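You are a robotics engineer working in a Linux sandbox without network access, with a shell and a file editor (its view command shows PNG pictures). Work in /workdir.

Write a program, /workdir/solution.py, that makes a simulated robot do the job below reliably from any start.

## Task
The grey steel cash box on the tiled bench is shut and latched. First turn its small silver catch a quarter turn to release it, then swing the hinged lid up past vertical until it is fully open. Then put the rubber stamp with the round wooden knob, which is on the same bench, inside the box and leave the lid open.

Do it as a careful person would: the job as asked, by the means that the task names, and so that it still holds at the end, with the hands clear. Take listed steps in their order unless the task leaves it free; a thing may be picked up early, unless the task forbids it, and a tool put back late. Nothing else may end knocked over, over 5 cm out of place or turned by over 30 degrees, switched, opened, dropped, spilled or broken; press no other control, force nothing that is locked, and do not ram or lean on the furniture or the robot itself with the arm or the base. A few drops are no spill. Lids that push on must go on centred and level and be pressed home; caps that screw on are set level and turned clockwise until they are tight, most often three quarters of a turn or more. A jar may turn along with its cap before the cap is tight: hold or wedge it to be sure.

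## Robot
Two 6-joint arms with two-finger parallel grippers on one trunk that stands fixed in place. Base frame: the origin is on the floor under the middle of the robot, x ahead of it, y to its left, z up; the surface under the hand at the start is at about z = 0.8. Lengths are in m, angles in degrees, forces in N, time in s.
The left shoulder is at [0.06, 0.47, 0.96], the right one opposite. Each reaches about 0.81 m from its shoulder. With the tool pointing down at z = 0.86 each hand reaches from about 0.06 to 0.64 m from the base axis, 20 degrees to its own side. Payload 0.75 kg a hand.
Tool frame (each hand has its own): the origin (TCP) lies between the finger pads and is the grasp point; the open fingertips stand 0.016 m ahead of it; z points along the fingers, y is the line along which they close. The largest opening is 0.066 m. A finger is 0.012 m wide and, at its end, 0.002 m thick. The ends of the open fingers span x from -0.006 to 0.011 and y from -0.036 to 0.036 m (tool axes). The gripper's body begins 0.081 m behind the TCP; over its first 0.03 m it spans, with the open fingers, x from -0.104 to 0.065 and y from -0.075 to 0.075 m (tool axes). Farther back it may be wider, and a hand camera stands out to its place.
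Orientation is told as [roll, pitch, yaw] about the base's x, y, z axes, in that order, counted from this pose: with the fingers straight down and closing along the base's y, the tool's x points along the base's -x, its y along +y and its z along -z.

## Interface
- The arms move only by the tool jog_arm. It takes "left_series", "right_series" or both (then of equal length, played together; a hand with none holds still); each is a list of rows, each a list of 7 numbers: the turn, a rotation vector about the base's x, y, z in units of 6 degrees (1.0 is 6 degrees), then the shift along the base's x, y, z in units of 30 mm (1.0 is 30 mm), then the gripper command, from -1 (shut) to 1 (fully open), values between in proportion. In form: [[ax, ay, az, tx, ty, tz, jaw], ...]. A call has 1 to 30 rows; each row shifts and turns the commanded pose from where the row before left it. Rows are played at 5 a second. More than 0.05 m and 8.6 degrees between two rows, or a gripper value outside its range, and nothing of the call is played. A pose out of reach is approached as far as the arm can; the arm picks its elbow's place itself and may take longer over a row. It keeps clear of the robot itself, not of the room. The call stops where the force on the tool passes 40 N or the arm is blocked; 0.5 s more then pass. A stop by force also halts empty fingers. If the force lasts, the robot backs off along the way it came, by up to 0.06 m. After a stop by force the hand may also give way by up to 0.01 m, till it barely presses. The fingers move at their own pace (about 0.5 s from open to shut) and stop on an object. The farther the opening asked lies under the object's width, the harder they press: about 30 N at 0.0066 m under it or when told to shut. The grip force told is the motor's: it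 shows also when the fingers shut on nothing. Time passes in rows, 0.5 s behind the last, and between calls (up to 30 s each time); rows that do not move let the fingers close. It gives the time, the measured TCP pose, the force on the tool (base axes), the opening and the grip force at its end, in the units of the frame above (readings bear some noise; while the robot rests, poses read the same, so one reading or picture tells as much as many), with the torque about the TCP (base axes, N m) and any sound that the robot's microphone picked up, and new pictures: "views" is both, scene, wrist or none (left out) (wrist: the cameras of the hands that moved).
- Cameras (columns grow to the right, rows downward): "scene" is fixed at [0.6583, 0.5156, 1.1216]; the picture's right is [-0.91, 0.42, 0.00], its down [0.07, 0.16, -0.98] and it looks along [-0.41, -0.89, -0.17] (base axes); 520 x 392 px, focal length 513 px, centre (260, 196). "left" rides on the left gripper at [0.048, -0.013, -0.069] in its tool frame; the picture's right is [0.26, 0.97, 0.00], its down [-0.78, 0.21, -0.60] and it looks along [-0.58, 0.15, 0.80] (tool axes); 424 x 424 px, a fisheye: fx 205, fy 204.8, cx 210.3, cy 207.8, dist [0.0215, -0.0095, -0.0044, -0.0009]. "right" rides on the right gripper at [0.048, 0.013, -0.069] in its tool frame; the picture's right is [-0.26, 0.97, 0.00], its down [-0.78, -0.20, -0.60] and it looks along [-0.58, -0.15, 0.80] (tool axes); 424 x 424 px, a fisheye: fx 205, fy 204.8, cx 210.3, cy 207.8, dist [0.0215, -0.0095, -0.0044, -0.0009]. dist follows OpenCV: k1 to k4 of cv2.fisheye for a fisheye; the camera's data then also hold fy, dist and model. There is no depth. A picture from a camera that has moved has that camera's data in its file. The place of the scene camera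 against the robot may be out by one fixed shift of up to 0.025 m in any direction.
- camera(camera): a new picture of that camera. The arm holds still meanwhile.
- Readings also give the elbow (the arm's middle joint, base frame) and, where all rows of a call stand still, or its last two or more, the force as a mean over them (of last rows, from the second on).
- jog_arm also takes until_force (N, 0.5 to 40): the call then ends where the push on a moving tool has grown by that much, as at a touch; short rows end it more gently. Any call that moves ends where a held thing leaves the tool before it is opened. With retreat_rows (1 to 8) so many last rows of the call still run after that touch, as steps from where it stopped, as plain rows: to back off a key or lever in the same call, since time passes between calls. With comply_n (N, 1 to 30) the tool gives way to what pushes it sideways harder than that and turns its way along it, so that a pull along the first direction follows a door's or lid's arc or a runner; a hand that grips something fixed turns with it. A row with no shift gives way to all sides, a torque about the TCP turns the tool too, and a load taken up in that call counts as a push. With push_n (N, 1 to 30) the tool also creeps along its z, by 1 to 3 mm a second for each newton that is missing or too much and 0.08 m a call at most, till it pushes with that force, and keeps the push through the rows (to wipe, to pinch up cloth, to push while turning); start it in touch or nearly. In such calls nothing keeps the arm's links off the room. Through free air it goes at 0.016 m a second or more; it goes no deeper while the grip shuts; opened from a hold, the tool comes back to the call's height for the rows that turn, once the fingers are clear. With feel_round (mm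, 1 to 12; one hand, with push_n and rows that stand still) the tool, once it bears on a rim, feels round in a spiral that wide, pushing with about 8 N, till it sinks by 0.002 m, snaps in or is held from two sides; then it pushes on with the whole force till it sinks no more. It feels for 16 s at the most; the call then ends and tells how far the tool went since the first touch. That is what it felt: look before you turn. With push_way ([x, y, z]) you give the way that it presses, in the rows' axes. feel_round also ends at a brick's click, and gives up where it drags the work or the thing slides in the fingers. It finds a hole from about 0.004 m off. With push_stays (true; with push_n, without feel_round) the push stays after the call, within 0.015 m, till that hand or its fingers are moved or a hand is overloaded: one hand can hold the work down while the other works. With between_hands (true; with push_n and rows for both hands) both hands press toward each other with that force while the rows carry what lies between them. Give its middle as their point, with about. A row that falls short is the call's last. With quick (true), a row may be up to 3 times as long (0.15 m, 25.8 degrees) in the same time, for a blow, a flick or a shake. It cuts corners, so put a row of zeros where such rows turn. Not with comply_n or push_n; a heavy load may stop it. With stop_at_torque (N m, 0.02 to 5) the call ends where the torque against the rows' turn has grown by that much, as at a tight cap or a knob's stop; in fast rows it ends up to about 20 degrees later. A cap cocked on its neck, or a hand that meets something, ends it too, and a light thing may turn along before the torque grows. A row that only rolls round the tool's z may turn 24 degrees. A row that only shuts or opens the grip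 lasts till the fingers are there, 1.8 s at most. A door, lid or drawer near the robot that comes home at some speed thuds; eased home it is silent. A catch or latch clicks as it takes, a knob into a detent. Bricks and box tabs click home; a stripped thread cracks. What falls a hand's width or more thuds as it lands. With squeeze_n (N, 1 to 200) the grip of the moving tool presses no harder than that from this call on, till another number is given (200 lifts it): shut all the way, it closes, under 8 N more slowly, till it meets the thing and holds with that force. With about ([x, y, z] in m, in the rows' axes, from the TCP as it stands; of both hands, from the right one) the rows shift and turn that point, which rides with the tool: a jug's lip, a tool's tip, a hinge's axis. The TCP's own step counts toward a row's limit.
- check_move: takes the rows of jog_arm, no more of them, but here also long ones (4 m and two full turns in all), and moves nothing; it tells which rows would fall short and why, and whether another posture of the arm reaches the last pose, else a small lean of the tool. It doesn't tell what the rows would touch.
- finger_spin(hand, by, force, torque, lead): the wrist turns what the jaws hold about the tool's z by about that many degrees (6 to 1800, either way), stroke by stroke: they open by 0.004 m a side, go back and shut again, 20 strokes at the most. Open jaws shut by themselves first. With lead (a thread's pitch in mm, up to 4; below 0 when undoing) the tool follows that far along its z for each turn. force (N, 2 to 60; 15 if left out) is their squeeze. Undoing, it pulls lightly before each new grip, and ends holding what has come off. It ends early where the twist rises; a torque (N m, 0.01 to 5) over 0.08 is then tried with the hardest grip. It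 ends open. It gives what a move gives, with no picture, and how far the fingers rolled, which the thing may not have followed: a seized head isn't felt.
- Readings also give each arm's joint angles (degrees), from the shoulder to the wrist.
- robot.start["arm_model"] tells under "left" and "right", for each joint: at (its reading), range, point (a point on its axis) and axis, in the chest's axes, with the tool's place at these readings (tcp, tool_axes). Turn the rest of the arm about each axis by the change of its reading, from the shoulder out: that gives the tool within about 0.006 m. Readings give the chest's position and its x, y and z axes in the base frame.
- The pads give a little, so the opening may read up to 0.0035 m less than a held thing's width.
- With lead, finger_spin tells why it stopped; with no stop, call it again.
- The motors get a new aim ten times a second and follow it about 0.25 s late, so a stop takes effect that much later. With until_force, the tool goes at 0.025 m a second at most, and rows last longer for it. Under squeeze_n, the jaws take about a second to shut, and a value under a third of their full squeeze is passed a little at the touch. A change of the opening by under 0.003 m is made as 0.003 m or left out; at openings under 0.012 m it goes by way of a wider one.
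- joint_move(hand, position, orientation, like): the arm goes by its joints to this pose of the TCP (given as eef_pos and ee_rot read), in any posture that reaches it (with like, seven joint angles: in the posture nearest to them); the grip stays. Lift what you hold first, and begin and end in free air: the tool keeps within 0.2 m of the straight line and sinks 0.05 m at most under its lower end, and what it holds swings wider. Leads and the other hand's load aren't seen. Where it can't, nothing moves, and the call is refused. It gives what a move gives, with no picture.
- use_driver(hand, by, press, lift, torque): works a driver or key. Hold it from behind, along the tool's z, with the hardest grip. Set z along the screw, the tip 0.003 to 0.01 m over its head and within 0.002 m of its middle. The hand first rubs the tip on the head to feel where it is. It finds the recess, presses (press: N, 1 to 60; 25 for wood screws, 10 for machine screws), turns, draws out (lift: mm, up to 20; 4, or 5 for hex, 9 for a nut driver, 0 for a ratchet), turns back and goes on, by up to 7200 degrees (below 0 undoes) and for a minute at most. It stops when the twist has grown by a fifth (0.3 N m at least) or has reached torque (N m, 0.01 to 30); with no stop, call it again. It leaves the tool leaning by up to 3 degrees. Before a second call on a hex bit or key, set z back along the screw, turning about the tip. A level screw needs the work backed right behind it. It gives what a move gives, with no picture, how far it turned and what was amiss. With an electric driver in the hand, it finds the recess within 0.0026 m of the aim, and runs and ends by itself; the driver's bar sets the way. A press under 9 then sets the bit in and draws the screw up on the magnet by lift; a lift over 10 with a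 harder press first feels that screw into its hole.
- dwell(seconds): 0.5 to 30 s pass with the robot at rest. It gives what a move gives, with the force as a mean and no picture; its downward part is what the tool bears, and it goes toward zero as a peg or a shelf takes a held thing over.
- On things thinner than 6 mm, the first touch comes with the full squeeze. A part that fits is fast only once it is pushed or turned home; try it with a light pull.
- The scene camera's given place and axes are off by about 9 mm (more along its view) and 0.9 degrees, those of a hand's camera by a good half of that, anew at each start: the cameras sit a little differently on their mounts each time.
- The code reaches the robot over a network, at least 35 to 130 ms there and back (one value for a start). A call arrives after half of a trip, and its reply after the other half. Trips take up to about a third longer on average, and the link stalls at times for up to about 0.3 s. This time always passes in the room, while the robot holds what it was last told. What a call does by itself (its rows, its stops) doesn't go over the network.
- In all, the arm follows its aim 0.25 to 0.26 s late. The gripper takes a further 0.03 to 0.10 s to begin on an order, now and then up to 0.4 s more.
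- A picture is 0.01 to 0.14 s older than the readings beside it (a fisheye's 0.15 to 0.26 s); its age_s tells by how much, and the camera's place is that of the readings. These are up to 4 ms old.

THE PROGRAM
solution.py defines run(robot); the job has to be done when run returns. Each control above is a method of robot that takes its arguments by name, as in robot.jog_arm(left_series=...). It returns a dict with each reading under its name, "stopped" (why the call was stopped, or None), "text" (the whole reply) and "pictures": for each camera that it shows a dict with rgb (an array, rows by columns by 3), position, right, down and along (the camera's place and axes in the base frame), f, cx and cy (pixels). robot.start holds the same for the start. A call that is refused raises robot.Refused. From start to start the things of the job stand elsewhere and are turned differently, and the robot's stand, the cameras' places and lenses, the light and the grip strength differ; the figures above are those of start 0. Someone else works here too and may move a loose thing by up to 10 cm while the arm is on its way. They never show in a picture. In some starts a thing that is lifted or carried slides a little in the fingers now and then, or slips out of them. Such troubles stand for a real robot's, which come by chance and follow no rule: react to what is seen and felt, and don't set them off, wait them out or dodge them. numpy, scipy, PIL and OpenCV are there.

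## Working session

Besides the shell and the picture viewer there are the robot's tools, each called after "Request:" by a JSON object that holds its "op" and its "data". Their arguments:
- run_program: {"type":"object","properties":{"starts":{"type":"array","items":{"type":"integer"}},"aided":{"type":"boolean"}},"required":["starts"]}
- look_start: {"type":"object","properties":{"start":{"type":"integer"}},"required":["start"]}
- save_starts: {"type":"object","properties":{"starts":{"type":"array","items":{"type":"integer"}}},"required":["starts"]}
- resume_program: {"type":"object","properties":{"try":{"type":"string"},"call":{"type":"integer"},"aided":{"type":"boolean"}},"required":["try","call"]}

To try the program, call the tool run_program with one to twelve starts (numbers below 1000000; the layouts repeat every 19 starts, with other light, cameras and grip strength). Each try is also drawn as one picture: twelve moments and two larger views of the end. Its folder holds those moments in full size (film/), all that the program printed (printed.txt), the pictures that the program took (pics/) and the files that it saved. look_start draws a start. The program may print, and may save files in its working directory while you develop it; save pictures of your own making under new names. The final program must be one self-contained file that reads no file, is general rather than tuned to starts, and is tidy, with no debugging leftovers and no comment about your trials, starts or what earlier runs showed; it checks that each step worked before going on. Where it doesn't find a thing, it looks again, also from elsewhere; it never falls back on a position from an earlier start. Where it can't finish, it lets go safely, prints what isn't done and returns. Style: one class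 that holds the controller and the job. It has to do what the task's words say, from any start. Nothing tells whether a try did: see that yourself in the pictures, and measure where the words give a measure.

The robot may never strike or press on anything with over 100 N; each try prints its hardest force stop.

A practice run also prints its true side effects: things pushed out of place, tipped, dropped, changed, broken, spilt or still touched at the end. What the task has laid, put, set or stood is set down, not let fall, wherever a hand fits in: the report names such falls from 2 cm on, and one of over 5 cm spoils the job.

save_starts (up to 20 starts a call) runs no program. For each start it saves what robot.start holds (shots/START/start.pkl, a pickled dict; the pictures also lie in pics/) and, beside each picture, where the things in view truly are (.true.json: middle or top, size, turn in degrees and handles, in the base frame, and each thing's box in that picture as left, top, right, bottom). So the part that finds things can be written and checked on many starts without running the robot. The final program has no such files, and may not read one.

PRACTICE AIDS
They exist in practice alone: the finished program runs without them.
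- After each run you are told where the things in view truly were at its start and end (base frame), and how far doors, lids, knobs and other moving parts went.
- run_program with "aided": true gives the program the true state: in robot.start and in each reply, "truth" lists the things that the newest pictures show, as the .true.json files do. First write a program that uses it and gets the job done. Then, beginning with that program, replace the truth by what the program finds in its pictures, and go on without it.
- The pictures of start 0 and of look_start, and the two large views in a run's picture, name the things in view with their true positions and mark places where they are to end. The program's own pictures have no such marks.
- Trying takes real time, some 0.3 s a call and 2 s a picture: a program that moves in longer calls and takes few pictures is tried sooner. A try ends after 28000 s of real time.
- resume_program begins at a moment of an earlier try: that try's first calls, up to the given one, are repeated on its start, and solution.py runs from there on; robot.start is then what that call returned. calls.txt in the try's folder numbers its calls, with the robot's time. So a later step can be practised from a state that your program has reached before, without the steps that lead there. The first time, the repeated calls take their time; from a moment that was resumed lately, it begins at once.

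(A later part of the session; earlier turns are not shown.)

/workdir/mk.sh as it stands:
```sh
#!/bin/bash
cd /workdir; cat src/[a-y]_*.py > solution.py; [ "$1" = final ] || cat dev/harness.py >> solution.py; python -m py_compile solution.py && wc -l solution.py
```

```bash
cd /workdir && cat src/c_move.py src/d_plan.py
```

```text
    # ---------------------------------------------------------------- moving

    def jog(self, hand, rows, views="none", **options):
        """Play rows with the hand's present opening; tells whether they all ran."""
        jaw = float(2 * self.gap[hand] / MAX_GAP - 1)
        for first in range(0, len(rows), 30):
            series = [[*map(float, row), jaw] for row in rows[first:first + 30]]
            self.now = self.robot.jog_arm(**{hand + "_series": series}, views=views, **options)
            if self.now["stopped"]:
                self.lag[hand] = np.zeros(6)
                return False
        return True

    def follow(self, hand, postures, step=0.03, gain=1.0):
        """Go through these postures, aiming each joint past its goal by the lag that friction gives it."""
        start = aim = self.joints(hand)
        lag, rows = self.lag[hand], []
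        last = forward(hand, aim + lag)[2:]
        for posture in postures:
            change = wrap(posture - aim)
            moving = abs(change) > 0.06
            lag = np.where(moving, lag + gain * (np.sign(change) * DEAD_BAND - lag), lag)
            aim = np.where(moving, posture, aim)
            pose = forward(hand, aim + lag)[2:]
            rows += rows_between(last, pose, step)
            last = pose
        if not self.jog(hand, rows + [STILL]):
            return False
        end = self.joints(hand)
        arrived = wrap(end - start) * np.sign(lag) > 0.1
        self.lag[hand] = np.where(arrived, np.sign(lag) * DEAD_BAND, wrap(aim + lag - end).clip(-DEAD_BAND, DEAD_BAND))
        return True

    def line(self, hand, tcp, axes, step=0.015, gain=1.0):
        """Move the tool straight to a pose."""
        here, turned = self.pose(hand)
        rotation = turn_between(turned, axes)
        count = int(np.ceil(max(np.linalg.norm(tcp - here) / step, np.linalg.norm(rotation) / 0.1, 1)))
        postures = [self.joints_for(hand, here + (tcp - here) * t, turn(rotation * t) @ turned)
                    for t in np.arange(1, count + 1) / count]
        return self.follow(hand, postures, gain=gain)

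    def settle(self, hand, tcp, axes, tolerance=0.0015, tries=5):
        """Move straight to a pose and correct what is left; gives the remaining distance."""
        for attempt in range(tries):
            ran = self.line(hand, tcp, axes, gain=0.75 if attempt else 1.0)
            off = np.linalg.norm(self.pose(hand)[0] - tcp)
            if off < tolerance or not ran:
                break
        return off

    def withdraw(self, hand, distance):
        """Draw the tool back along its fingers."""
        tcp, axes = self.pose(hand)
        self.settle(hand, tcp - distance * axes[:, 2], axes, 0.008, 3)

    def set_gap(self, hand, gap):
        """Open or shut the fingers and wait for them; gives the opening reached."""
        self.gap[hand] = gap
        self.jog(hand, [STILL] * 4)
        return self.now[hand + "_finger_gap"]

    def look(self, hand, calibrate=False):
        self.jog(hand, [STILL], views="wrist")
        return self.read_picture(hand, calibrate)

    # ---------------------------------------------------------------- planning

    def arm_spheres(self, hand, joints, local):
        """Centres and radii of spheres that fill the forearm, and of those given in the tool frame."""
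        elbow, wrist, *pose = forward(hand, joints)
        tcp, axes = self.corrected(hand, *pose)
        return (np.concatenate([tcp + local[:, :3] @ axes.T, np.linspace(elbow, wrist, 8)]),
                np.concatenate([local[:, 3], [0.04] * 8]))

    def obstacles(self, hand, lid=None, touching=(), other_parked=False):
        """All that this arm must keep off: cuboids, some of which its fingertips may touch, and the other arm."""
        cuboids = {name: block(*limits) for name, limits in FIXED_BLOCKS.items()}
        if self.box_known:
            lid = self.lid if lid is None else lid
            parts = box_blocks(lid, self.catch)
            if lid:
                del parts["body"]
                for axis, side in product((0, 1), (0, 1)):
                    limits = np.array([[-BOX_X, -BOX_Y, 0], [BOX_X, BOX_Y, RIM]])
                    limits[1 - side, axis] = limits[side, axis] + WALL * (1 - 2 * side)
                    parts["wall", axis, side] = block(*limits)
            origin, axes = self.box_frame()
            for name, (middle, turned, half) in parts.items():
                cuboids[name] = origin + axes @ middle, axes @ turned, half
        else:
            cuboids["unseen"] = block([*WORK_LOW, BENCH], [*WORK_HIGH, BENCH + 0.09])
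        if self.stamp is not None:
            cuboids["stamp"] = block([-0.034, -0.02, 0], [0.034, 0.02, 0.08], self.stamp.axes, self.stamp.origin)
        other = OTHER[hand]
        middles, axes, halves = map(np.array, zip(*cuboids.values()))
        arm = self.arm_spheres(other, PARKED[other] if other_parked else self.joints(other), hand_spheres(MAX_GAP))
        return SimpleNamespace(middles=middles, axes=axes, halves=halves, arm=arm,
                               touching=np.array([name in touching for name in cuboids]))

    def clearance(self, hand, joints, scene, spheres):
        """The least distance between the arm in this posture and the obstacles."""
        centres, radii = self.arm_spheres(hand, joints, spheres)
        beyond = abs((centres - scene.middles[:, None]) @ scene.axes) - scene.halves[:, None]
        to_blocks = np.linalg.norm(beyond.clip(0), axis=2) + beyond.max(2).clip(None, 0) - radii
        to_blocks[np.ix_(scene.touching, np.flatnonzero(spheres[:, 2] > -0.035))] = np.inf
        to_arm = cdist(centres, scene.arm[0]) - radii[:, None] - scene.arm[1] - 0.015
        return min(to_blocks.min(), to_arm.min())

    def cost(self, hand, poses, scene, gap):
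        """What speaks against these poses: awkward postures and little room; infinite if one won't do."""
        postures = [self.joints_for(hand, *pose) for pose in poses]
        awkward = max(map(strain, postures))
        if awkward == np.inf or any(abs(a - b).max() > 150 for a, b in zip(postures, postures[1:])):
            return np.inf
        room = min(self.clearance(hand, joints, scene, hand_spheres(gap)) for joints in postures)
        return awkward + 1000 * max(0, 0.022 - room) if room > 0.005 else np.inf

    def detour(self, hand, pose):
        """A small cost for being far from a pose, so that a plan is kept while it is good."""
        return 0.03 * abs(self.joints_for(hand, *pose) - self.joints(hand)).max()

    @staticmethod
    def cheapest(options, cost_of):
        """The best of (base cost, option) pairs, where cost_of(option) adds to the base; None if none will do."""
        best, least = None, np.inf
        for base, option in sorted(options, key=lambda pair: pair[0]):
            if base >= least:
                break
            total = base + cost_of(option)
            if total < least:
                best, least = option, total
        return best, least

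    def route(self, hand, goal, margin):
        """Postures that lead to a goal and keep off the obstacles, or None."""
        start, scene = self.joints(hand), self.obstacles(hand)
        spheres = hand_spheres(self.gap[hand])
        if self.held is not None:
            origin, axes = self.held
            load = np.column_stack([origin + STAMP_SPHERES[:, :3] @ axes.T, STAMP_SPHERES[:, 3]])
            spheres = np.concatenate([hand_spheres(2 * KNOB_RADIUS), load])
        ends = [(forward(hand, q)[2], self.clearance(hand, q, scene, spheres)) for q in (start, goal)]

        def between(a, b):
            return np.linspace(a, b, int(np.ceil((abs(b - a) / [2, 2, 3, 5, 5, 7]).max())) + 2)[1:]

        def free(a, b):
            for joints in self.random.permutation(between(a, b)):
                tcp = forward(hand, joints)[2]
                need = min(margin, *[room - 0.003 + 0.25 * np.linalg.norm(tcp - end) for end, room in ends])
                if self.clearance(hand, joints, scene, spheres) < need:
                    return False
            return True

        def length(*stops):
            return sum(np.linalg.norm((b - a) * [1, 1, 0.7, 0.4, 0.4, 0.15]) for a, b in zip(stops, stops[1:]))

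        if free(start, goal):
            return between(start, goal)
        spread = np.array([20, 25, 25, 25, 25, 15]) * self.random.uniform(0.2, 1.6, (400, 1))
        vias = start + (goal - start) * self.random.uniform(0, 1, (400, 1)) + self.random.normal(0, spread)
        vias = sorted(vias.clip(JOINT_LOW + 2, JOINT_HIGH - 2), key=lambda via: length(start, via, goal))
        leaving, arriving = [], []
        for via in vias:
            leaves, arrives = free(start, via), free(via, goal)
            ways = [[via]] if leaves and arrives else (
                [[via, b] for b in arriving[:6]] * leaves + [[a, via] for a in leaving[:6]] * arrives)
            for way in ways:
                if len(way) == 1 or free(*way):
                    stops = [start, *way, goal]
                    return np.concatenate([between(a, b) for a, b in zip(stops, stops[1:])])
            leaving += [via] * leaves
            arriving += [via] * arrives
        return None

    def travel(self, hand, goal):
        """Bring the arm to a posture through free air; tells whether it got there."""
        for margin in (0.03, 0.022, 0.015):
            if abs(self.joints(hand) - goal).max() < 2.5:
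                break
            postures = self.route(hand, goal, margin)
            if postures is not None and not self.follow(hand, postures):
                return False
        return abs(self.joints(hand) - goal).max() < 4

    def park(self, hand):
        return self.travel(hand, PARKED[hand])

    def look_at(self, hand, target, distance, lean=25, swing=0, calibrate=False):
        """Take a picture of a place from about this distance and side; None if the arm can't."""
        scene, options = self.obstacles(hand, other_parked=True), []
        for scale, tilt, aside in product((1, 0.85, 0.7, 1.2), range(0, 61, 10), range(-60, 61, 15)):
            heading = bearing(target - SHOULDER[hand]) + aside
            axes = tool_axes(leaning(heading, tilt), rz(heading) @ Y)
            tcp = target - axes @ (scale * distance * unit(np.array([-0.08, 0, 1])) + self.mounting(hand)[0])
            options.append((0.5 * abs(tilt - lean) + 0.4 * abs(aside - swing) + 50 * abs(scale - 1), (tcp, axes)))
        pose, _ = self.cheapest(options, lambda pose: self.cost(hand, [pose], scene, MAX_GAP))
        if pose is None:
            return None
        self.park(OTHER[hand])
        self.travel(hand, self.joints_for(hand, *pose))
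        return self.look(hand, calibrate)

    # ---------------------------------------------------------------- poses for the three steps

    def catch_pose(self, plan, angle, back=0.0):
        """The fingers astride the catch's wing, with the catch at this angle."""
        along = self.box_frame()[1] @ rz(angle) @ X
        axes = tool_axes(plan.aim, plan.flip * np.cross(plan.aim, along))
        wing = self.on_box(PIVOT + 0.079 * Z) - 0.002 * along
        return wing + (0.004 - back) * plan.aim - axes @ TIPS, axes

    def plan_catch(self):
        """Choose the hand and its lean for turning the catch."""
        pivot, across = self.on_box(PIVOT), self.box_frame()[1] @ rz(self.catch) @ Y
        touching, options = ("body", "tab", "tongue", "wing", "bracket"), []
        scenes = {hand: self.obstacles(hand, None, touching, other_parked=True) for hand in SIDE}
        for hand, lean, aside, flip in product(SIDE, range(0, 56, 4), range(-45, 46, 15), (1, -1)):
            aim = leaning(bearing(pivot - SHOULDER[hand]) + aside, lean)
            plan = SimpleNamespace(hand=hand, aim=aim, flip=flip)
            pose = self.catch_pose(plan, self.catch, 0.05)
            options.append((lean + 25 * abs(aim @ across) + self.detour(hand, pose), plan))

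        def cost_of(plan):
            poses = [self.catch_pose(plan, angle, back) for angle, back in (
                (self.catch, 0.045), (self.catch, 0), (50, 0), (100, 0), (100, 0.04))]
            return self.cost(plan.hand, poses, scenes[plan.hand], CATCH_GAP)

        return self.cheapest(options, cost_of)[0]

    def fork_pose(self, plan, lid, back=0.0):
        """The open fingers round the tab, the lower one under it, with the lid at this angle.

        A pitch is the fingers' slope seen along the hinge, a skew their angle toward the hinge's line.
        Where reach is short, the fingers go deeper and slide along the raised lid's edge.
        """
        pitch, skew = plan.first + (plan.last - plan.first) * np.clip(lid / LID_OPEN, 0, 1)
        origin, box = self.box_frame()
        ahead, upward = ry(-pitch) @ -X, ry(-pitch) @ Z
        aim = box @ (ahead * cos(skew) + Y * sin(skew))
        axes = tool_axes(aim, plan.flip * box @ upward)
        depth = np.interp(lid, [10, 25], [0.0135 / cos(pitch), 0.044 if plan.slide else 0.028])
        tip = (HINGE + ry(-lid) @ X * (TAB_X - HINGE[0]) + np.interp(lid, [25, 55], [0, plan.slide]) * Y
               - (depth - 0.004 * abs(sin(skew))) * ry(-max(pitch, lid)) @ X)
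        return origin + box @ (tip + upward * FORK_GAP / 2) - axes @ TIPS - back * aim, axes

    def plan_lid(self):
        """Choose the hand and how it leans at the start and the end of the lid's swing."""
        options = []
        for hand, flip in product(SIDE, (1, -1)):
            scenes = {lid: self.obstacles(hand, lid, ("body", "lid", "tab"), other_parked=True)
                      for lid in (0, 20, 40, 60, 80, LID_OPEN)}

            def rated(lid, pitches, ideal, weight, slide=0):
                found = []
                for lean in map(np.array, product(pitches, range(-60, 61, 10))):
                    plan = SimpleNamespace(first=lean, last=lean, flip=flip, slide=slide)
                    poses = [self.fork_pose(plan, lid or FORK_BELOW, back) for back in (0, 0.045)]
                    found.append((weight * abs(lean[0] - ideal) + 0.008 * lean[1] ** 2 + 300 * abs(slide)
                                  + self.detour(hand, poses[1]) * (lid == 0)
                                  + self.cost(hand, poses, scenes[lid], FORK_GAP), lean, slide))
                return [entry for entry in sorted(found, key=lambda entry: entry[0])[:10] if entry[0] < np.inf]

            starts = rated(0, range(25, 51, 5), 36, 1.0)
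            ends = [end for slide in (0, -0.07, 0.07) for end in rated(LID_OPEN, range(5, 76, 10), 55, 0.4, slide)]
            for (cost_0, first, _), (cost_1, last, slide) in product(starts, ends):
                plan = SimpleNamespace(hand=hand, flip=flip, first=first, last=last, slide=slide, scenes=scenes)
                options.append((cost_0 + cost_1 + 0.05 * abs(first - last).sum(), plan))

        def cost_of(plan):
            return max(self.cost(plan.hand, [self.fork_pose(plan, a) for a in (lid - 1, lid)],
                                 plan.scenes[lid], FORK_GAP) for lid in (20, 40, 60, 80)) / 2

        return self.cheapest(options, cost_of)[0]

    def pick_pose(self, plan, back=0.0):
        """The open fingers either side of the stamp's knob."""
        knob = self.stamp.origin + self.stamp.axes @ KNOB
        knob[2] = max(knob[2], BENCH + 0.021)
        return knob - plan.axes @ [0.001, 0, back], plan.axes

    def held_stamp(self, tcp, axes):
        """The stamp's origin and axes in the frame of a tool that grips it at this pose."""
        return (self.stamp.origin - tcp) @ axes, axes.T @ self.stamp.axes

    def place_pose(self, plan, above=0.0):
        """The tool's pose that rests the held stamp on the plan's spot, which is given in the box's frame."""
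        points = (plan.held[0] + STAMP_POINTS @ plan.held[1].T) @ plan.axes.T
        middle = (points.min(0) + points.max(0)) / 2
        return self.on_box(plan.spot + above * Z) - [middle[0], middle[1], points[:, 2].min()], plan.axes

    def bench_spots(self, hand):
        """Free spots on the bench, as (cost, spot) pairs, cheaper the nearer they are to the other arm."""
        origin, axes = self.box_frame()
        places = [np.array([x, y, BENCH]) for x in (0.31, 0.37, 0.43) for y in np.arange(-0.3, 0.11, 0.04)]
        spots = [(200 * np.linalg.norm(place - SHOULDER[OTHER[hand]]), (place - origin) @ axes) for place in places]
        return [(cost, spot) for cost, spot in spots if (abs(spot[:2]) - [BOX_X, BOX_Y]).max() > 0.075]

    def plan_place(self, hand, axes, held, spots):
        """Choose the spot where the stamp is set down and how it is turned, as it was held or stood upright."""
        scene, options = self.obstacles(hand, None, ("stamp", "bench"), other_parked=True), []
        up = axes @ held[1][:, 2]
        righted = turn(unit(np.cross(up, Z)) * np.arccos(np.clip(up[2], -1, 1))) @ axes
        for base, yaw, (cost, spot) in product([righted] + [axes] * bool(up[2] < 0.9), range(0, 360, 15), spots):
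            plan = SimpleNamespace(hand=hand, axes=rz(yaw) @ base, held=held, spot=spot)
            options.append((cost + 30 * (1 + base[2, 2]), plan))

        def cost_of(plan):
            tcp, turned = self.place_pose(plan)
            poses = [(tcp + shift, turned) for shift in (0 * Z, 0.045 * Z, PLACE_ABOVE * Z, -0.06 * turned[:, 2])]
            return self.cost(hand, poses, scene, RELEASE_GAP)

        return self.cheapest(options, cost_of)

    def plan_pick(self):
        """Choose the hand and the grip on the knob, if possible so that this hand can set it down in the box."""
        options, places = [], {}
        touching = ("stamp",) if self.stamp.upright else ("stamp", "bench")
        scenes = {hand: self.obstacles(hand, None, touching, other_parked=True) for hand in SIDE}
        for hand, lean, flip in product(SIDE, range(0, 61, 10), (1, -1)):
            if self.stamp.upright:
                headings = bearing(self.stamp.origin - SHOULDER[hand]) + np.arange(-90, 91, 15)
            else:
                headings = bearing(self.stamp.axes[:, 2]) + np.array([0, 180])
            for heading in headings:
                plan = SimpleNamespace(hand=hand, axes=tool_axes(leaning(heading, lean), flip * rz(heading) @ Y),
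                                       kind=(hand, lean, flip, self.stamp.upright or heading))
                options.append((0.4 * lean + 4 * (flip < 0) + self.detour(hand, self.pick_pose(plan, 0.05)), plan))

        def cost_of(plan):
            tcp, axes = self.pick_pose(plan)
            poses = [self.pick_pose(plan, 0.06), (tcp, axes), (tcp + 0.05 * Z, axes)]
            cost = self.cost(plan.hand, poses, scenes[plan.hand], MAX_GAP)
            if cost < np.inf and plan.kind not in places:
                places[plan.kind] = self.plan_place(plan.hand, axes, self.held_stamp(tcp, axes), BOX_SPOTS)[1]
            return cost + min(places.get(plan.kind, 0), RELAY_COST)

        return self.cheapest(options, cost_of)[0]
```

```bash
cd /workdir && cat src/e_job.py src/f_run.py dev/harness.py dev/summ.py
```

```text
    # ---------------------------------------------------------------- searching and closing in

    def search(self, see, viewpoints, name):
        """Look from one viewpoint after another until the thing is seen; gives that picture."""
        for hand, place, *how in viewpoints:
            view = self.look_at(hand, np.array([*place, BENCH + 0.03]), *how)
            if view is not None and see(view):
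                return view
        raise RuntimeError(f"the {name} was not found")

    @staticmethod
    def views_of(place, distance, first):
        """Viewpoints from which each hand looks at a place, the given hand first."""
        return [(hand, place[:2], distance, lean, swing)
                for lean, swing in ((20, 0), (30, 30)) for hand in (first, OTHER[first])]

    def find_box(self, hand):
        """Look for the box where it was; failing that, forget its place and search the bench."""
        if self.box_known:
            with suppress(RuntimeError):
                return self.search(self.see_box, self.views_of(self.state, 0.38, hand), "cash box")
        if not self.lid and self.held is None:
            self.box_known = False
        return self.search(self.see_box, BOX_VIEWS, "cash box")

    def find_stamp(self, hand):
        known = self.views_of(self.stamp.origin, 0.32, hand)[:2] if self.stamp is not None else []
        return self.search(self.see_stamp, known + STAMP_VIEWS, "stamp")

    def close_in(self, hand, pose_at, see, stops):
        """Near the work stop by stop, looking until it stays put; False if it was lost or has moved far."""
        first = pose_at(0)[0]
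        self.park(OTHER[hand])
        if not self.travel(hand, self.joints_for(hand, *pose_at(stops[0]))):
            return False
        for back in stops:
            for _ in range(4):
                self.settle(hand, *pose_at(back), tolerance=0.003, tries=2)
                before = self.joints_for(hand, *pose_at(0))
                if not see(self.look(hand)) or np.linalg.norm(pose_at(0)[0] - first) > 0.035:
                    self.withdraw(hand, stops[0] - back)
                    return False
                after = self.joints_for(hand, *pose_at(0))
                if np.linalg.norm(forward(hand, after)[2] - forward(hand, before)[2]) < 0.003:
                    break
        return True

    # ---------------------------------------------------------------- the catch

    def turn_catch(self):
        """Pinch the catch's wing and turn it, pressing down so that the light box stays put."""
        plan = self.plan_catch()
        if plan is None:
            raise RuntimeError("the catch is out of reach")
        hand, start = plan.hand, self.catch
        self.gap[hand] = CATCH_GAP
        if not self.close_in(hand, partial(self.catch_pose, plan, start), self.see_box, (0.05, 0.022)):
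            self.find_box(hand)
            return
        self.settle(hand, *self.catch_pose(plan, start))
        if 0.001 < self.set_gap(hand, 0) < 0.012:
            poses = [self.catch_pose(plan, angle) for angle in np.linspace(start, CATCH_OPEN + 8, 25)]
            rows = [row for a, b in zip(poses, poses[1:]) for row in rows_between(a, b, 0.01)]
            for part, force in (([STILL] * 10, CATCH_PRESS), (rows, CATCH_PRESS), ([STILL] * 15, 1)):
                self.jog(hand, part, push_n=force, push_way=[0, 0, -1])
        self.set_gap(hand, 0.016)
        self.withdraw(hand, 0.05)
        self.loosen_box(0.015, 8)
        self.set_gap(hand, RELEASE_GAP)
        if not self.see_catch(self.look(hand)):
            self.search(self.see_catch, self.views_of(self.on_box(PIVOT), 0.25, hand) + BOX_VIEWS, "catch")

    # ---------------------------------------------------------------- the lid

    def open_lid(self):
        """Slip one finger under the lid's tab and follow the lid's arc to its stop."""
        plan = self.plan_lid()
        if plan is None:
            raise RuntimeError("the lid's tab is out of reach")
        hand = plan.hand
        self.gap[hand] = FORK_GAP
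        if not self.close_in(hand, partial(self.fork_pose, plan, FORK_BELOW), self.see_box, (0.05, 0.025)):
            self.find_box(hand)
            return
        self.settle(hand, *self.fork_pose(plan, FORK_BELOW))
        for angles in (np.arange(0, 12, 1.5), np.arange(12, 50, 3), np.arange(50, 85, 3), np.arange(85, LID_OPEN + 2, 1.0)):
            if not self.follow(hand, [self.joints_for(hand, *self.fork_pose(plan, angle)) for angle in angles]):
                break
            self.look(hand)
        self.withdraw(hand, 0.05)
        self.lid = LID_OPEN
        self.loosen_box(0.01, 5)
        self.check_lid()

    def check_lid(self):
        """Look at the box from its front and measure how far the lid is open; gives that picture."""
        origin, axes = self.box_frame()
        hand = max(SIDE, key=lambda hand: unit(SHOULDER[hand] - origin) @ axes[:, 0])
        return self.search(self.see_lid, self.views_of(origin, 0.4, hand) + BOX_VIEWS, "lid")

    # ---------------------------------------------------------------- the stamp

    def holds_stamp(self, hand):
        return self.now[hand + "_finger_gap"] > 0.012

    def pick_stamp(self, plan):
        """Grip the stamp's knob and lift it; tells whether the hand holds it."""
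        hand = plan.hand
        self.gap[hand] = MAX_GAP
        if not self.close_in(hand, partial(self.pick_pose, plan), self.see_stamp, (0.09, 0.045)):
            return False
        self.settle(hand, *self.pick_pose(plan), tolerance=0.002)
        if self.set_gap(hand, 0) < 0.022:
            self.set_gap(hand, MAX_GAP)
            self.withdraw(hand, 0.06)
            return False
        tcp, axes = self.pose(hand)
        self.held, self.stamp = self.held_stamp(tcp, axes), None
        self.line(hand, tcp + 0.05 * Z, axes)
        return True

    def carry_stamp(self, hand):
        """Bring the held stamp over the box; gives the plan for setting it down, None if it can't go there."""
        for _ in range(4):
            plan = self.plan_place(hand, self.pose(hand)[1], self.held, BOX_SPOTS)[0]
            if plan is None or not self.holds_stamp(hand):
                break
            if self.close_in(hand, partial(self.place_pose, plan), self.see_box, (PLACE_ABOVE,)):
                return plan
            if self.holds_stamp(hand):
                self.find_box(hand)
        return None

    def set_down(self, hand, plan):
        """Set the stamp down as planned or, with no plan, on a free spot of the bench, and let go."""
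        if plan is None and self.holds_stamp(hand):
            plan = self.plan_place(hand, self.pose(hand)[1], self.held, self.bench_spots(hand))[0]
            if plan is None or not self.travel(hand, self.joints_for(hand, *self.place_pose(plan, 0.05))):
                plan = None
        if plan is not None and self.holds_stamp(hand):
            self.settle(hand, *self.place_pose(plan, 0.025), tolerance=0.004, tries=2)
            self.settle(hand, *self.place_pose(plan, -0.002), tolerance=0.003, tries=3)
        tcp, axes = self.pose(hand)
        self.stamp = SimpleNamespace(origin=np.array([*tcp[:2], BENCH]), axes=np.eye(3), upright=True)
        self.held = None
        self.set_gap(hand, RELEASE_GAP)
        self.withdraw(hand, 0.06)

    def move_stamp(self):
        """Take the stamp to the box, then look where it is."""
        plan = self.plan_pick()
        if plan is None:
            raise RuntimeError("the stamp is out of reach")
        if self.pick_stamp(plan):
            self.set_down(plan.hand, self.carry_stamp(plan.hand))
        if not (self.stamp_is_inside() and self.see_stamp(self.check_lid())):
            self.find_stamp(plan.hand)

    def stamp_is_inside(self):
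        """Whether the stamp, where it was last seen, is within the box's walls."""
        origin, axes = self.box_frame()
        middle = (self.stamp.origin + self.stamp.axes @ KNOB / 2 - origin) @ axes
        return abs(middle[0]) < BOX_X and abs(middle[1]) < BOX_Y

    # ---------------------------------------------------------------- the job

    def run(self):
        for hand in SIDE:
            self.read_picture(hand, calibrate=True)
        for hand in SIDE:
            self.set_gap(hand, CATCH_GAP)
            self.look(hand, calibrate=True)
            self.gap[hand] = MAX_GAP
        self.find_stamp("right")
        self.find_box("left")
        steps = [("the catch is not released", self.turn_catch, lambda: self.catch >= CATCH_OPEN - 7),
                 ("the lid is not open", self.open_lid, lambda: self.lid >= LID_OPEN - 6),
                 ("the stamp is not in the box", self.move_stamp, self.stamp_is_inside)]
        for missing, step, done in steps:
            for _ in range(6):
                if not done():
                    step()
            if not done():
                raise RuntimeError(missing)
        for hand in SIDE:
            self.park(hand)


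def run(robot):
    CashBoxJob(robot).run()


# ---- dev harness
import pickle, time, traceback
OUT = open('out.txt', 'w'); LOG = []
def say(*a): print(*a, file=OUT, flush=True)
def r1(v, k=1): return np.round(np.asarray(v, float) * k, 1).tolist()
class Proxy:
    def __init__(s, robot):
        s.robot = robot; s.start = robot.start; s.Refused = robot.Refused; s.T = {}; LOG.append(dict(robot.start)); s.note(robot.start); s.job = None
    def note(s, r):
        for t in r.get('truth') or []: s.T[t['name']] = t
    def short(s):
        T = s.T; b = T.get('cash box', {}); st = T.get('rubber stamp', {})
        return 'c/l', [T[n]['now'] for n in ('cash box catch', 'cash box lid') if n in T], b.get('centre'), b.get('yaw'), b.get('tilt'), 'st', st.get('centre'), st.get('tilt')
    def jog_arm(s, **k):
        r = s.robot.jog_arm(**k); s.note(r); h = 'left' if 'left_series' in k else 'right'
        ex = [l for l in r['text'].split('\n') if not l.startswith(('left_', 'right_', 'time_s', 'chest', 'left joints', 'right joints'))]
        say('   ', r['time_s'], h[0], len(k[h + '_series']), k.get('push_n') or '', r1(r[h + '_eef_pos'], 1000), 'F', r[h + '_contact_force'], r[h + '_ft_torque'][2], 'gap', r[h + '_finger_gap'], r[h + '_grip_force'], *s.short(), r['stopped'] or '', [e[:90] for e in ex if not e.startswith(('stopped', 'stops so', 'pictures', 'left:', 'right:'))] or '')
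        if r.get('pictures'): r = dict(r); r['hand'] = h; r['T'] = dict(s.T); r['n'] = len(LOG); LOG.append(r)
        return r
def true_box(T):
    a = np.array(T['cash box lid']['pivot']); k = np.array(T['cash box catch']['pivot'])
    yaw = bearing(k - a) - bearing([0.1599, 0.064]); B = rz(yaw)
    return (a - B @ [-0.0767, 0, 0] + k - B @ [0.0832, 0.064, 0])[:2] / 2, yaw
class DevJob(CashBoxJob):
    def snap(s):
        return dict(state=s.state.copy(), cov=s.cov.copy(), box_known=s.box_known, lid=s.lid, catch=s.catch, stamp=s.stamp, held=s.held, mount=dict(s.mount), last_posture=dict(s.last_posture))
    def read_picture(s, hand, calibrate=False):
        if 'n' in s.now: s.now['snap'] = s.snap()
        return super().read_picture(hand, calibrate)
    def adopt(s, view, fit):
        t = time.process_time(); ok = super().adopt(view, fit); T = s.robot.T; f = getattr(s, 'last_fit', None); e = ()
        if ok and 'cash box lid' in T and 'cash box catch' in T:
            o, yaw = true_box(T); e = 'err', r1(s.state[:2] - o, 1000), r1(wrap(np.degrees(s.state[2]) - yaw))
        x = s.state[SLOT[view.hand]]; s.now.setdefault('asked', []).append(('box', s.lid, ok))
        say('  #', s.now.get('n'), 'see_box', ok, 'lid', s.lid, f and [round(float(f.score), 2), round(float(f.share), 2), int(f.count)], r1(s.state[:2], 1000), round(np.degrees(s.state[2])), *e, 'arm', r1(x[:3], 1000), r1(np.degrees(x[3:])), round(time.process_time() - t, 1))
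        return ok
    def see_stamp(s, view):
        ok = super().see_stamp(view); T = s.robot.T; e = (); s.now.setdefault('asked', []).append(('stamp', ok))
        if ok:
            c = s.stamp.origin + s.stamp.axes @ [0, 0, 0.039]; e = r1(c, 1000), s.stamp.upright, round(s.stamp.score, 2)
            if 'rubber stamp' in T: e += 'err', r1(c - T['rubber stamp']['centre'], 1000)
        say('  #', s.now.get('n'), 'see_stamp', ok, *e); return ok
    def measure(s, view, x, part, angles):
        a = super().measure(view, x, part, angles); say('  #', s.now.get('n'), 'measure', part, a, round(max(s.last_shares), 2), 'true', s.robot.T.get('cash box ' + part, {}).get('now')); return a
    def settle(s, hand, tcp, axes, *a, **k):
        off = super().settle(hand, tcp, axes, *a, **k); say('   settle', r1(s.pose(hand)[0] - tcp, 1000), r1(np.degrees(turn_between(axes, s.pose(hand)[1])))); return off
def traced(name):
    def f(s, *a, **k):
        say(name, *[x for x in a if isinstance(x, (str, int, float))]); t = time.process_time(); r = getattr(CashBoxJob, name)(s, *a, **k)
        if name.startswith('plan_'):
            p = r[0] if isinstance(r, tuple) else r
            say(' ->', p and {k: (np.round(v, 2).tolist() if isinstance(v, np.ndarray) and v.ndim == 1 else v) for k, v in vars(p).items() if k not in ('scenes', 'axes', 'held')}, round(time.process_time() - t, 1))
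        return r
    return f
for n in ('plan_catch', 'plan_lid', 'plan_pick', 'turn_catch', 'open_lid', 'pick_stamp', 'carry_stamp', 'set_down', 'find_box', 'find_stamp', 'check_lid', 'let_go'):
    if hasattr(CashBoxJob, n): setattr(DevJob, n, traced(n))
def run(robot):
    try: DevJob(Proxy(robot)).run()
    except Exception as e: say(traceback.format_exc()); print('EXC', repr(e))
    finally: pickle.dump(LOG, open('log.pkl', 'wb'))
import sys,glob,re
for d in sorted(sum([glob.glob(f'/workdir/runs/{a}*') for a in sys.argv[1:]],[]),key=lambda d:(d.split('/')[-1][:3],int(d.split('start')[1]))):
    try: L=open(d+'/out.txt').read().split('\n')
    except Exception: continue
    seq=[]
    for l in L:
        w=l.split()
        if not w: continue
        if not l.startswith(' ') and w[0] in('turn_catch','open_lid','pick_stamp','set_down','find_box','find_stamp','let_go'): seq.append({'turn_catch':'C','open_lid':'L','pick_stamp':'P','set_down':'S','find_box':'fb','find_stamp':'fs','let_go':'LETGO'}[w[0]])
        elif l.startswith(' -> ') and 'hand' in l: seq[-1]+='('+l.split("'hand': '")[1][0]+')'
        elif 'see_box False' in l: seq.append('!b'+w[1])
        elif 'see_stamp False' in l: seq.append('!s'+w[1])
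        elif ' measure ' in l: seq.append(f'm{w[3][0]}{w[4]}/{w[-1]}')
        elif 'stopped' in l: seq.append('STOP@'+w[0])
        elif 'Error' in l: seq.append(l[:80])
    last=[l for l in L if 'c/l' in l][-1]
    print(d.split('/')[-1],last.split()[0],' '.join(seq),'|',last[last.index('c/l')+4:].strip()[:90])
```

```bash
cd /workdir && ./mk.sh
```

```text
1331 solution.py
```

Request:
{"op": "run_program", "data": {"starts": [2,4,5,7,8,9], "aided": true}}

```text
start 2: the program ran to its end; ended at 196 s after 93 calls; force stops 0; side effects: none; picture: runs/014_start2/film.png
truly, at the start (base frame, m): cash box catch middle [0.45, -0.066, 0.873], turned to -0.0 degrees (shut 0.0, open 90.0); cash box lid middle [0.468, 0.029, 0.865], turned to -0.0 degrees (shut 0.0, open 100.0); rubber stamp middle [0.419, -0.227, 0.839], turned -154.0 degrees; cash box middle [0.465, 0.027, 0.834], turned -142.0 degrees; ink pad middle [0.46, 0.3, 0.808], turned -90.0 degrees
truly, at the end (base frame, m): cash box catch middle [0.444, -0.061, 0.873], turned to 90.0 degrees (shut 0.0, open 90.0); cash box lid middle [0.538, 0.097, 0.94], turned to 100.0 degrees (shut 0.0, open 100.0); rubber stamp middle [0.453, 0.022, 0.841], turned -154.0 degrees; cash box middle [0.465, 0.032, 0.834], turned -138.0 degrees; ink pad middle [0.46, 0.3, 0.808], turned -90.0 degrees
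truly, parts that move: cash box catch turns from 0 (shut) to 90 (open) degrees: -0 at the start, -0 to 90 on the way, 90 at the end; cash box lid turns from 0 (shut) to 100 (open) degrees: -0 at the start, -0 to 100 on the way, 100 at the end; dial scale cradle slides from -2 (shut) to 16 (open) mm: -0 at the start, -0 to -0 on the way, -0 at the end; scale needle turns from -60 (shut) to 410 (open) degrees: -0 at the start, -0 to -0 on the way, -0 at the end

start 4: the program ran to its end; ended at 192 s after 94 calls; force stops 0; side effects: none; picture: runs/014_start4/film.png
truly, at the start (base frame, m): cash box catch middle [0.481, -0.005, 0.873], turned to -0.0 degrees (shut 0.0, open 90.0); cash box lid middle [0.434, 0.08, 0.865], turned to -0.0 degrees (shut 0.0, open 100.0); rubber stamp middle [0.405, -0.255, 0.839], turned -166.0 degrees; cash box middle [0.434, 0.077, 0.834], turned -102.0 degrees; ink pad middle [0.46, 0.35, 0.808], turned -90.0 degrees
truly, at the end (base frame, m): cash box catch middle [0.473, -0.013, 0.873], turned to 90.0 degrees (shut 0.0, open 90.0); cash box lid middle [0.449, 0.17, 0.94], turned to 100.0 degrees (shut 0.0, open 100.0); rubber stamp middle [0.404, 0.063, 0.841], turned -127.0 degrees; cash box middle [0.431, 0.073, 0.834], turned -100.0 degrees; ink pad middle [0.46, 0.35, 0.808], turned -90.0 degrees
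truly, parts that move: cash box catch turns from 0 (shut) to 90 (open) degrees: -0 at the start, -0 to 90 on the way, 90 at the end; cash box lid turns from 0 (shut) to 100 (open) degrees: -0 at the start, -0 to 100 on the way, 100 at the end; scale needle turns from -60 (shut) to 410 (open) degrees: -0 at the start, -0 to -0 on the way, -0 at the end

start 5: the program ran to its end; ended at 172 s after 84 calls; force stops 0; side effects: none; picture: runs/014_start5/film.png
truly, at the start (base frame, m): cash box catch middle [0.528, 0.037, 0.873], turned to -0.0 degrees (shut 0.0, open 90.0); cash box lid middle [0.47, 0.115, 0.865], turned to -0.0 degrees (shut 0.0, open 100.0); rubber stamp middle [0.414, -0.281, 0.839], turned -58.0 degrees; cash box middle [0.47, 0.112, 0.834], turned -94.0 degrees; ink pad middle [0.41, 0.3, 0.808], turned -90.0 degrees
truly, at the end (base frame, m): cash box catch middle [0.522, 0.03, 0.873], turned to 86.7 degrees (shut 0.0, open 90.0); cash box lid middle [0.471, 0.206, 0.94], turned to 100.0 degrees (shut 0.0, open 100.0); rubber stamp middle [0.442, 0.086, 0.841], turned 47.0 degrees; cash box middle [0.468, 0.108, 0.834], turned -92.0 degrees; ink pad middle [0.41, 0.3, 0.808], turned -90.0 degrees
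truly, parts that move: cash box catch turns from 0 (shut) to 90 (open) degrees: -0 at the start, -0 to 90 on the way, 86.7 at the end; cash box lid turns from 0 (shut) to 100 (open) degrees: -0 at the start, -0 to 100 on the way, 100 at the end; zero screw turns from -150 (shut) to 150 (open) degrees: 0 at the start, 0 to 0 on the way, 0 at the end; dial scale cradle slides from -2 (shut) to 16 (open) mm: -0 at the start, -0 to -0 on the way, -0 at the end; scale needle turns from -60 (shut) to 410 (open) degrees: -0 at the start, -0 to -0 on the way, -0 at the end

start 7: the program ran to its end; ended at 188 s after 100 calls; force stops 0; side effects: none; picture: runs/014_start7/film.png
truly, at the start (base frame, m): cash box catch middle [0.401, -0.17, 0.873], turned to -0.0 degrees (shut 0.0, open 90.0); cash box lid middle [0.369, -0.077, 0.865], turned to -0.0 degrees (shut 0.0, open 100.0); rubber stamp middle [0.426, -0.316, 0.839], turned 135.0 degrees; cash box middle [0.368, -0.081, 0.834], turned -112.0 degrees; ink pad middle [0.41, 0.25, 0.808], turned -90.0 degrees
truly, at the end (base frame, m): cash box catch middle [0.443, -0.147, 0.873], turned to 88.1 degrees (shut 0.0, open 90.0); cash box lid middle [0.458, 0.036, 0.94], turned to 100.0 degrees (shut 0.0, open 100.0); rubber stamp middle [0.42, -0.052, 0.841], turned -168.0 degrees; cash box middle [0.421, -0.054, 0.834], turned -112.0 degrees; ink pad middle [0.41, 0.25, 0.808], turned -90.0 degrees
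truly, parts that move: cash box catch turns from 0 (shut) to 90 (open) degrees: -0 at the start, -0 to 90 on the way, 88.1 at the end; cash box lid turns from 0 (shut) to 100 (open) degrees: -0 at the start, -0 to 100 on the way, 100 at the end; scale needle turns from -60 (shut) to 410 (open) degrees: -0 at the start, -0 to -0 on the way, -0 at the end

start 8: the program ran to its end; ended at 175 s after 85 calls; force stops 0; side effects: none; picture: runs/014_start8/film.png
truly, at the start (base frame, m): cash box catch middle [0.384, -0.069, 0.873], turned to -0.0 degrees (shut 0.0, open 90.0); cash box lid middle [0.34, 0.018, 0.865], turned to -0.0 degrees (shut 0.0, open 100.0); rubber stamp middle [0.445, -0.375, 0.839], turned 70.0 degrees; cash box middle [0.339, 0.015, 0.834], turned -104.0 degrees; ink pad middle [0.41, 0.25, 0.808], turned -90.0 degrees
truly, at the end (base frame, m): cash box catch middle [0.376, -0.073, 0.873], turned to 90.0 degrees (shut 0.0, open 90.0); cash box lid middle [0.361, 0.11, 0.94], turned to 100.0 degrees (shut 0.0, open 100.0); rubber stamp middle [0.334, -0.002, 0.841], turned 55.0 degrees; cash box middle [0.339, 0.015, 0.834], turned -103.0 degrees; ink pad middle [0.41, 0.25, 0.808], turned -90.0 degrees
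truly, parts that move: cash box catch turns from 0 (shut) to 90 (open) degrees: -0 at the start, -0 to 90 on the way, 90 at the end; cash box lid turns from 0 (shut) to 100 (open) degrees: -0 at the start, -0 to 100 on the way, 100 at the end

start 9: the program ran to its end; ended at 306 s after 154 calls; force stops 2, the hardest at 40 N; side effects: none; picture: runs/014_start9/film.png
truly, at the start (base frame, m): cash box catch middle [0.45, -0.001, 0.873], turned to -0.0 degrees (shut 0.0, open 90.0); cash box lid middle [0.526, 0.06, 0.865], turned to -0.0 degrees (shut 0.0, open 100.0); rubber stamp middle [0.384, -0.242, 0.839], turned -81.0 degrees; cash box middle [0.523, 0.06, 0.834], turned 177.0 degrees; ink pad middle [0.46, 0.25, 0.808], turned -90.0 degrees
truly, at the end (base frame, m): cash box catch middle [0.451, 0.017, 0.873], turned to 90.0 degrees (shut 0.0, open 90.0); cash box lid middle [0.627, 0.07, 0.94], turned to 100.0 degrees (shut 0.0, open 100.0); rubber stamp middle [0.513, 0.096, 0.841], turned 159.0 degrees; cash box middle [0.53, 0.072, 0.834], turned 179.0 degrees; ink pad middle [0.46, 0.25, 0.808], turned -90.0 degrees
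truly, parts that move: cash box catch turns from 0 (shut) to 90 (open) degrees: -0 at the start, -0 to 90 on the way, 90 at the end; cash box lid turns from 0 (shut) to 100 (open) degrees: -0 at the start, -0 to 100 on the way, 100 at the end; scale needle turns from -60 (shut) to 410 (open) degrees: -0 at the start, -0 to -0 on the way, -0 at the end; dial scale cradle slides from -2 (shut) to 16 (open) mm: -0 at the start, -0 to -0 on the way, -0 at the end; zero screw turns from -150 (shut) to 150 (open) degrees: 0 at the start, 0 to 0 on the way, 0 at the end
```

```bash
cd /workdir && python dev/summ.py 014; grep -n "stopped" runs/014_start9/out.txt | cut -c1-260
```

```text
014_start2 195.7 fs fb C(r) mc90/90.0 L(l) ml100/100.0(r) P S ml102/100.0 | [90.0, 100.0] [0.465, 0.032, 0.834] -138.0 0 st [0.453, 0.022, 0.841] 0
014_start4 191.8 fs fb C(r) mc93/90.0 L(r) ml100/100.0(r) P fs(r) P S ml100/100.0 | [90.0, 100.0] [0.431, 0.073, 0.834] -100.0 0 st [0.404, 0.063, 0.841] 0
014_start5 172.2 fs fb C(l) mc87/86.7 L(l) ml102/100.0(r) P S ml100/100.0 | [86.7, 100.0] [0.468, 0.108, 0.834] -92.0 0 st [0.442, 0.086, 0.841] 0
014_start7 187.7 fs fb C(r) fb C(r) mc87/88.1 L(r) ml100/100.0(r) P S ml100/100.0 | [88.1, 100.0] [0.421, -0.054, 0.834] -112.0 0 st [0.42, -0.052, 0.841] 0
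014_start8 174.7 fs fb C(r) mc90/90.0 L(r) ml100/100.0(r) P S ml100/100.0 | [90.0, 100.0] [0.339, 0.015, 0.834] -103.0 0 st [0.334, -0.002, 0.841] 0
014_start9 305.5 fs fb C(r) STOP@59.6 mc36/35.6 C(r) STOP@88.6 mc78/77.0 C(l) mc93/90.0 L(l) ml100/100.0(r) P S fs(l) P S ml100/100.0 | [90.0, 100.0] [0.53, 0.072, 0.834] 179.0 0 st [0.513, 0.096, 0.841] 0
42:    59.6 r 24 15 [450.4, 1.8, 892.6] F [17.3, 21.0, 8.0] 0.1 gap 0.0037 32.7 c/l [35.7, -0.0] [0.525, 0.064, 0.834] 177.0 0 st [0.384, -0.242, 0.839] 0 stopped in row 10 (right hand): the force on the tool passed its limit at 40 N (the readings are from aft
71:    88.6 r 24 15 [449.3, 8.3, 889.0] F [4.2, 2.9, 2.0] 0.03 gap 0.0048 32.7 c/l [77.2, -0.0] [0.53, 0.07, 0.834] 176.0 0 st [0.384, -0.242, 0.839] 0 stopped in row 17 (right hand): the force on the tool passed its limit at 40 N (the readings are from after 
```

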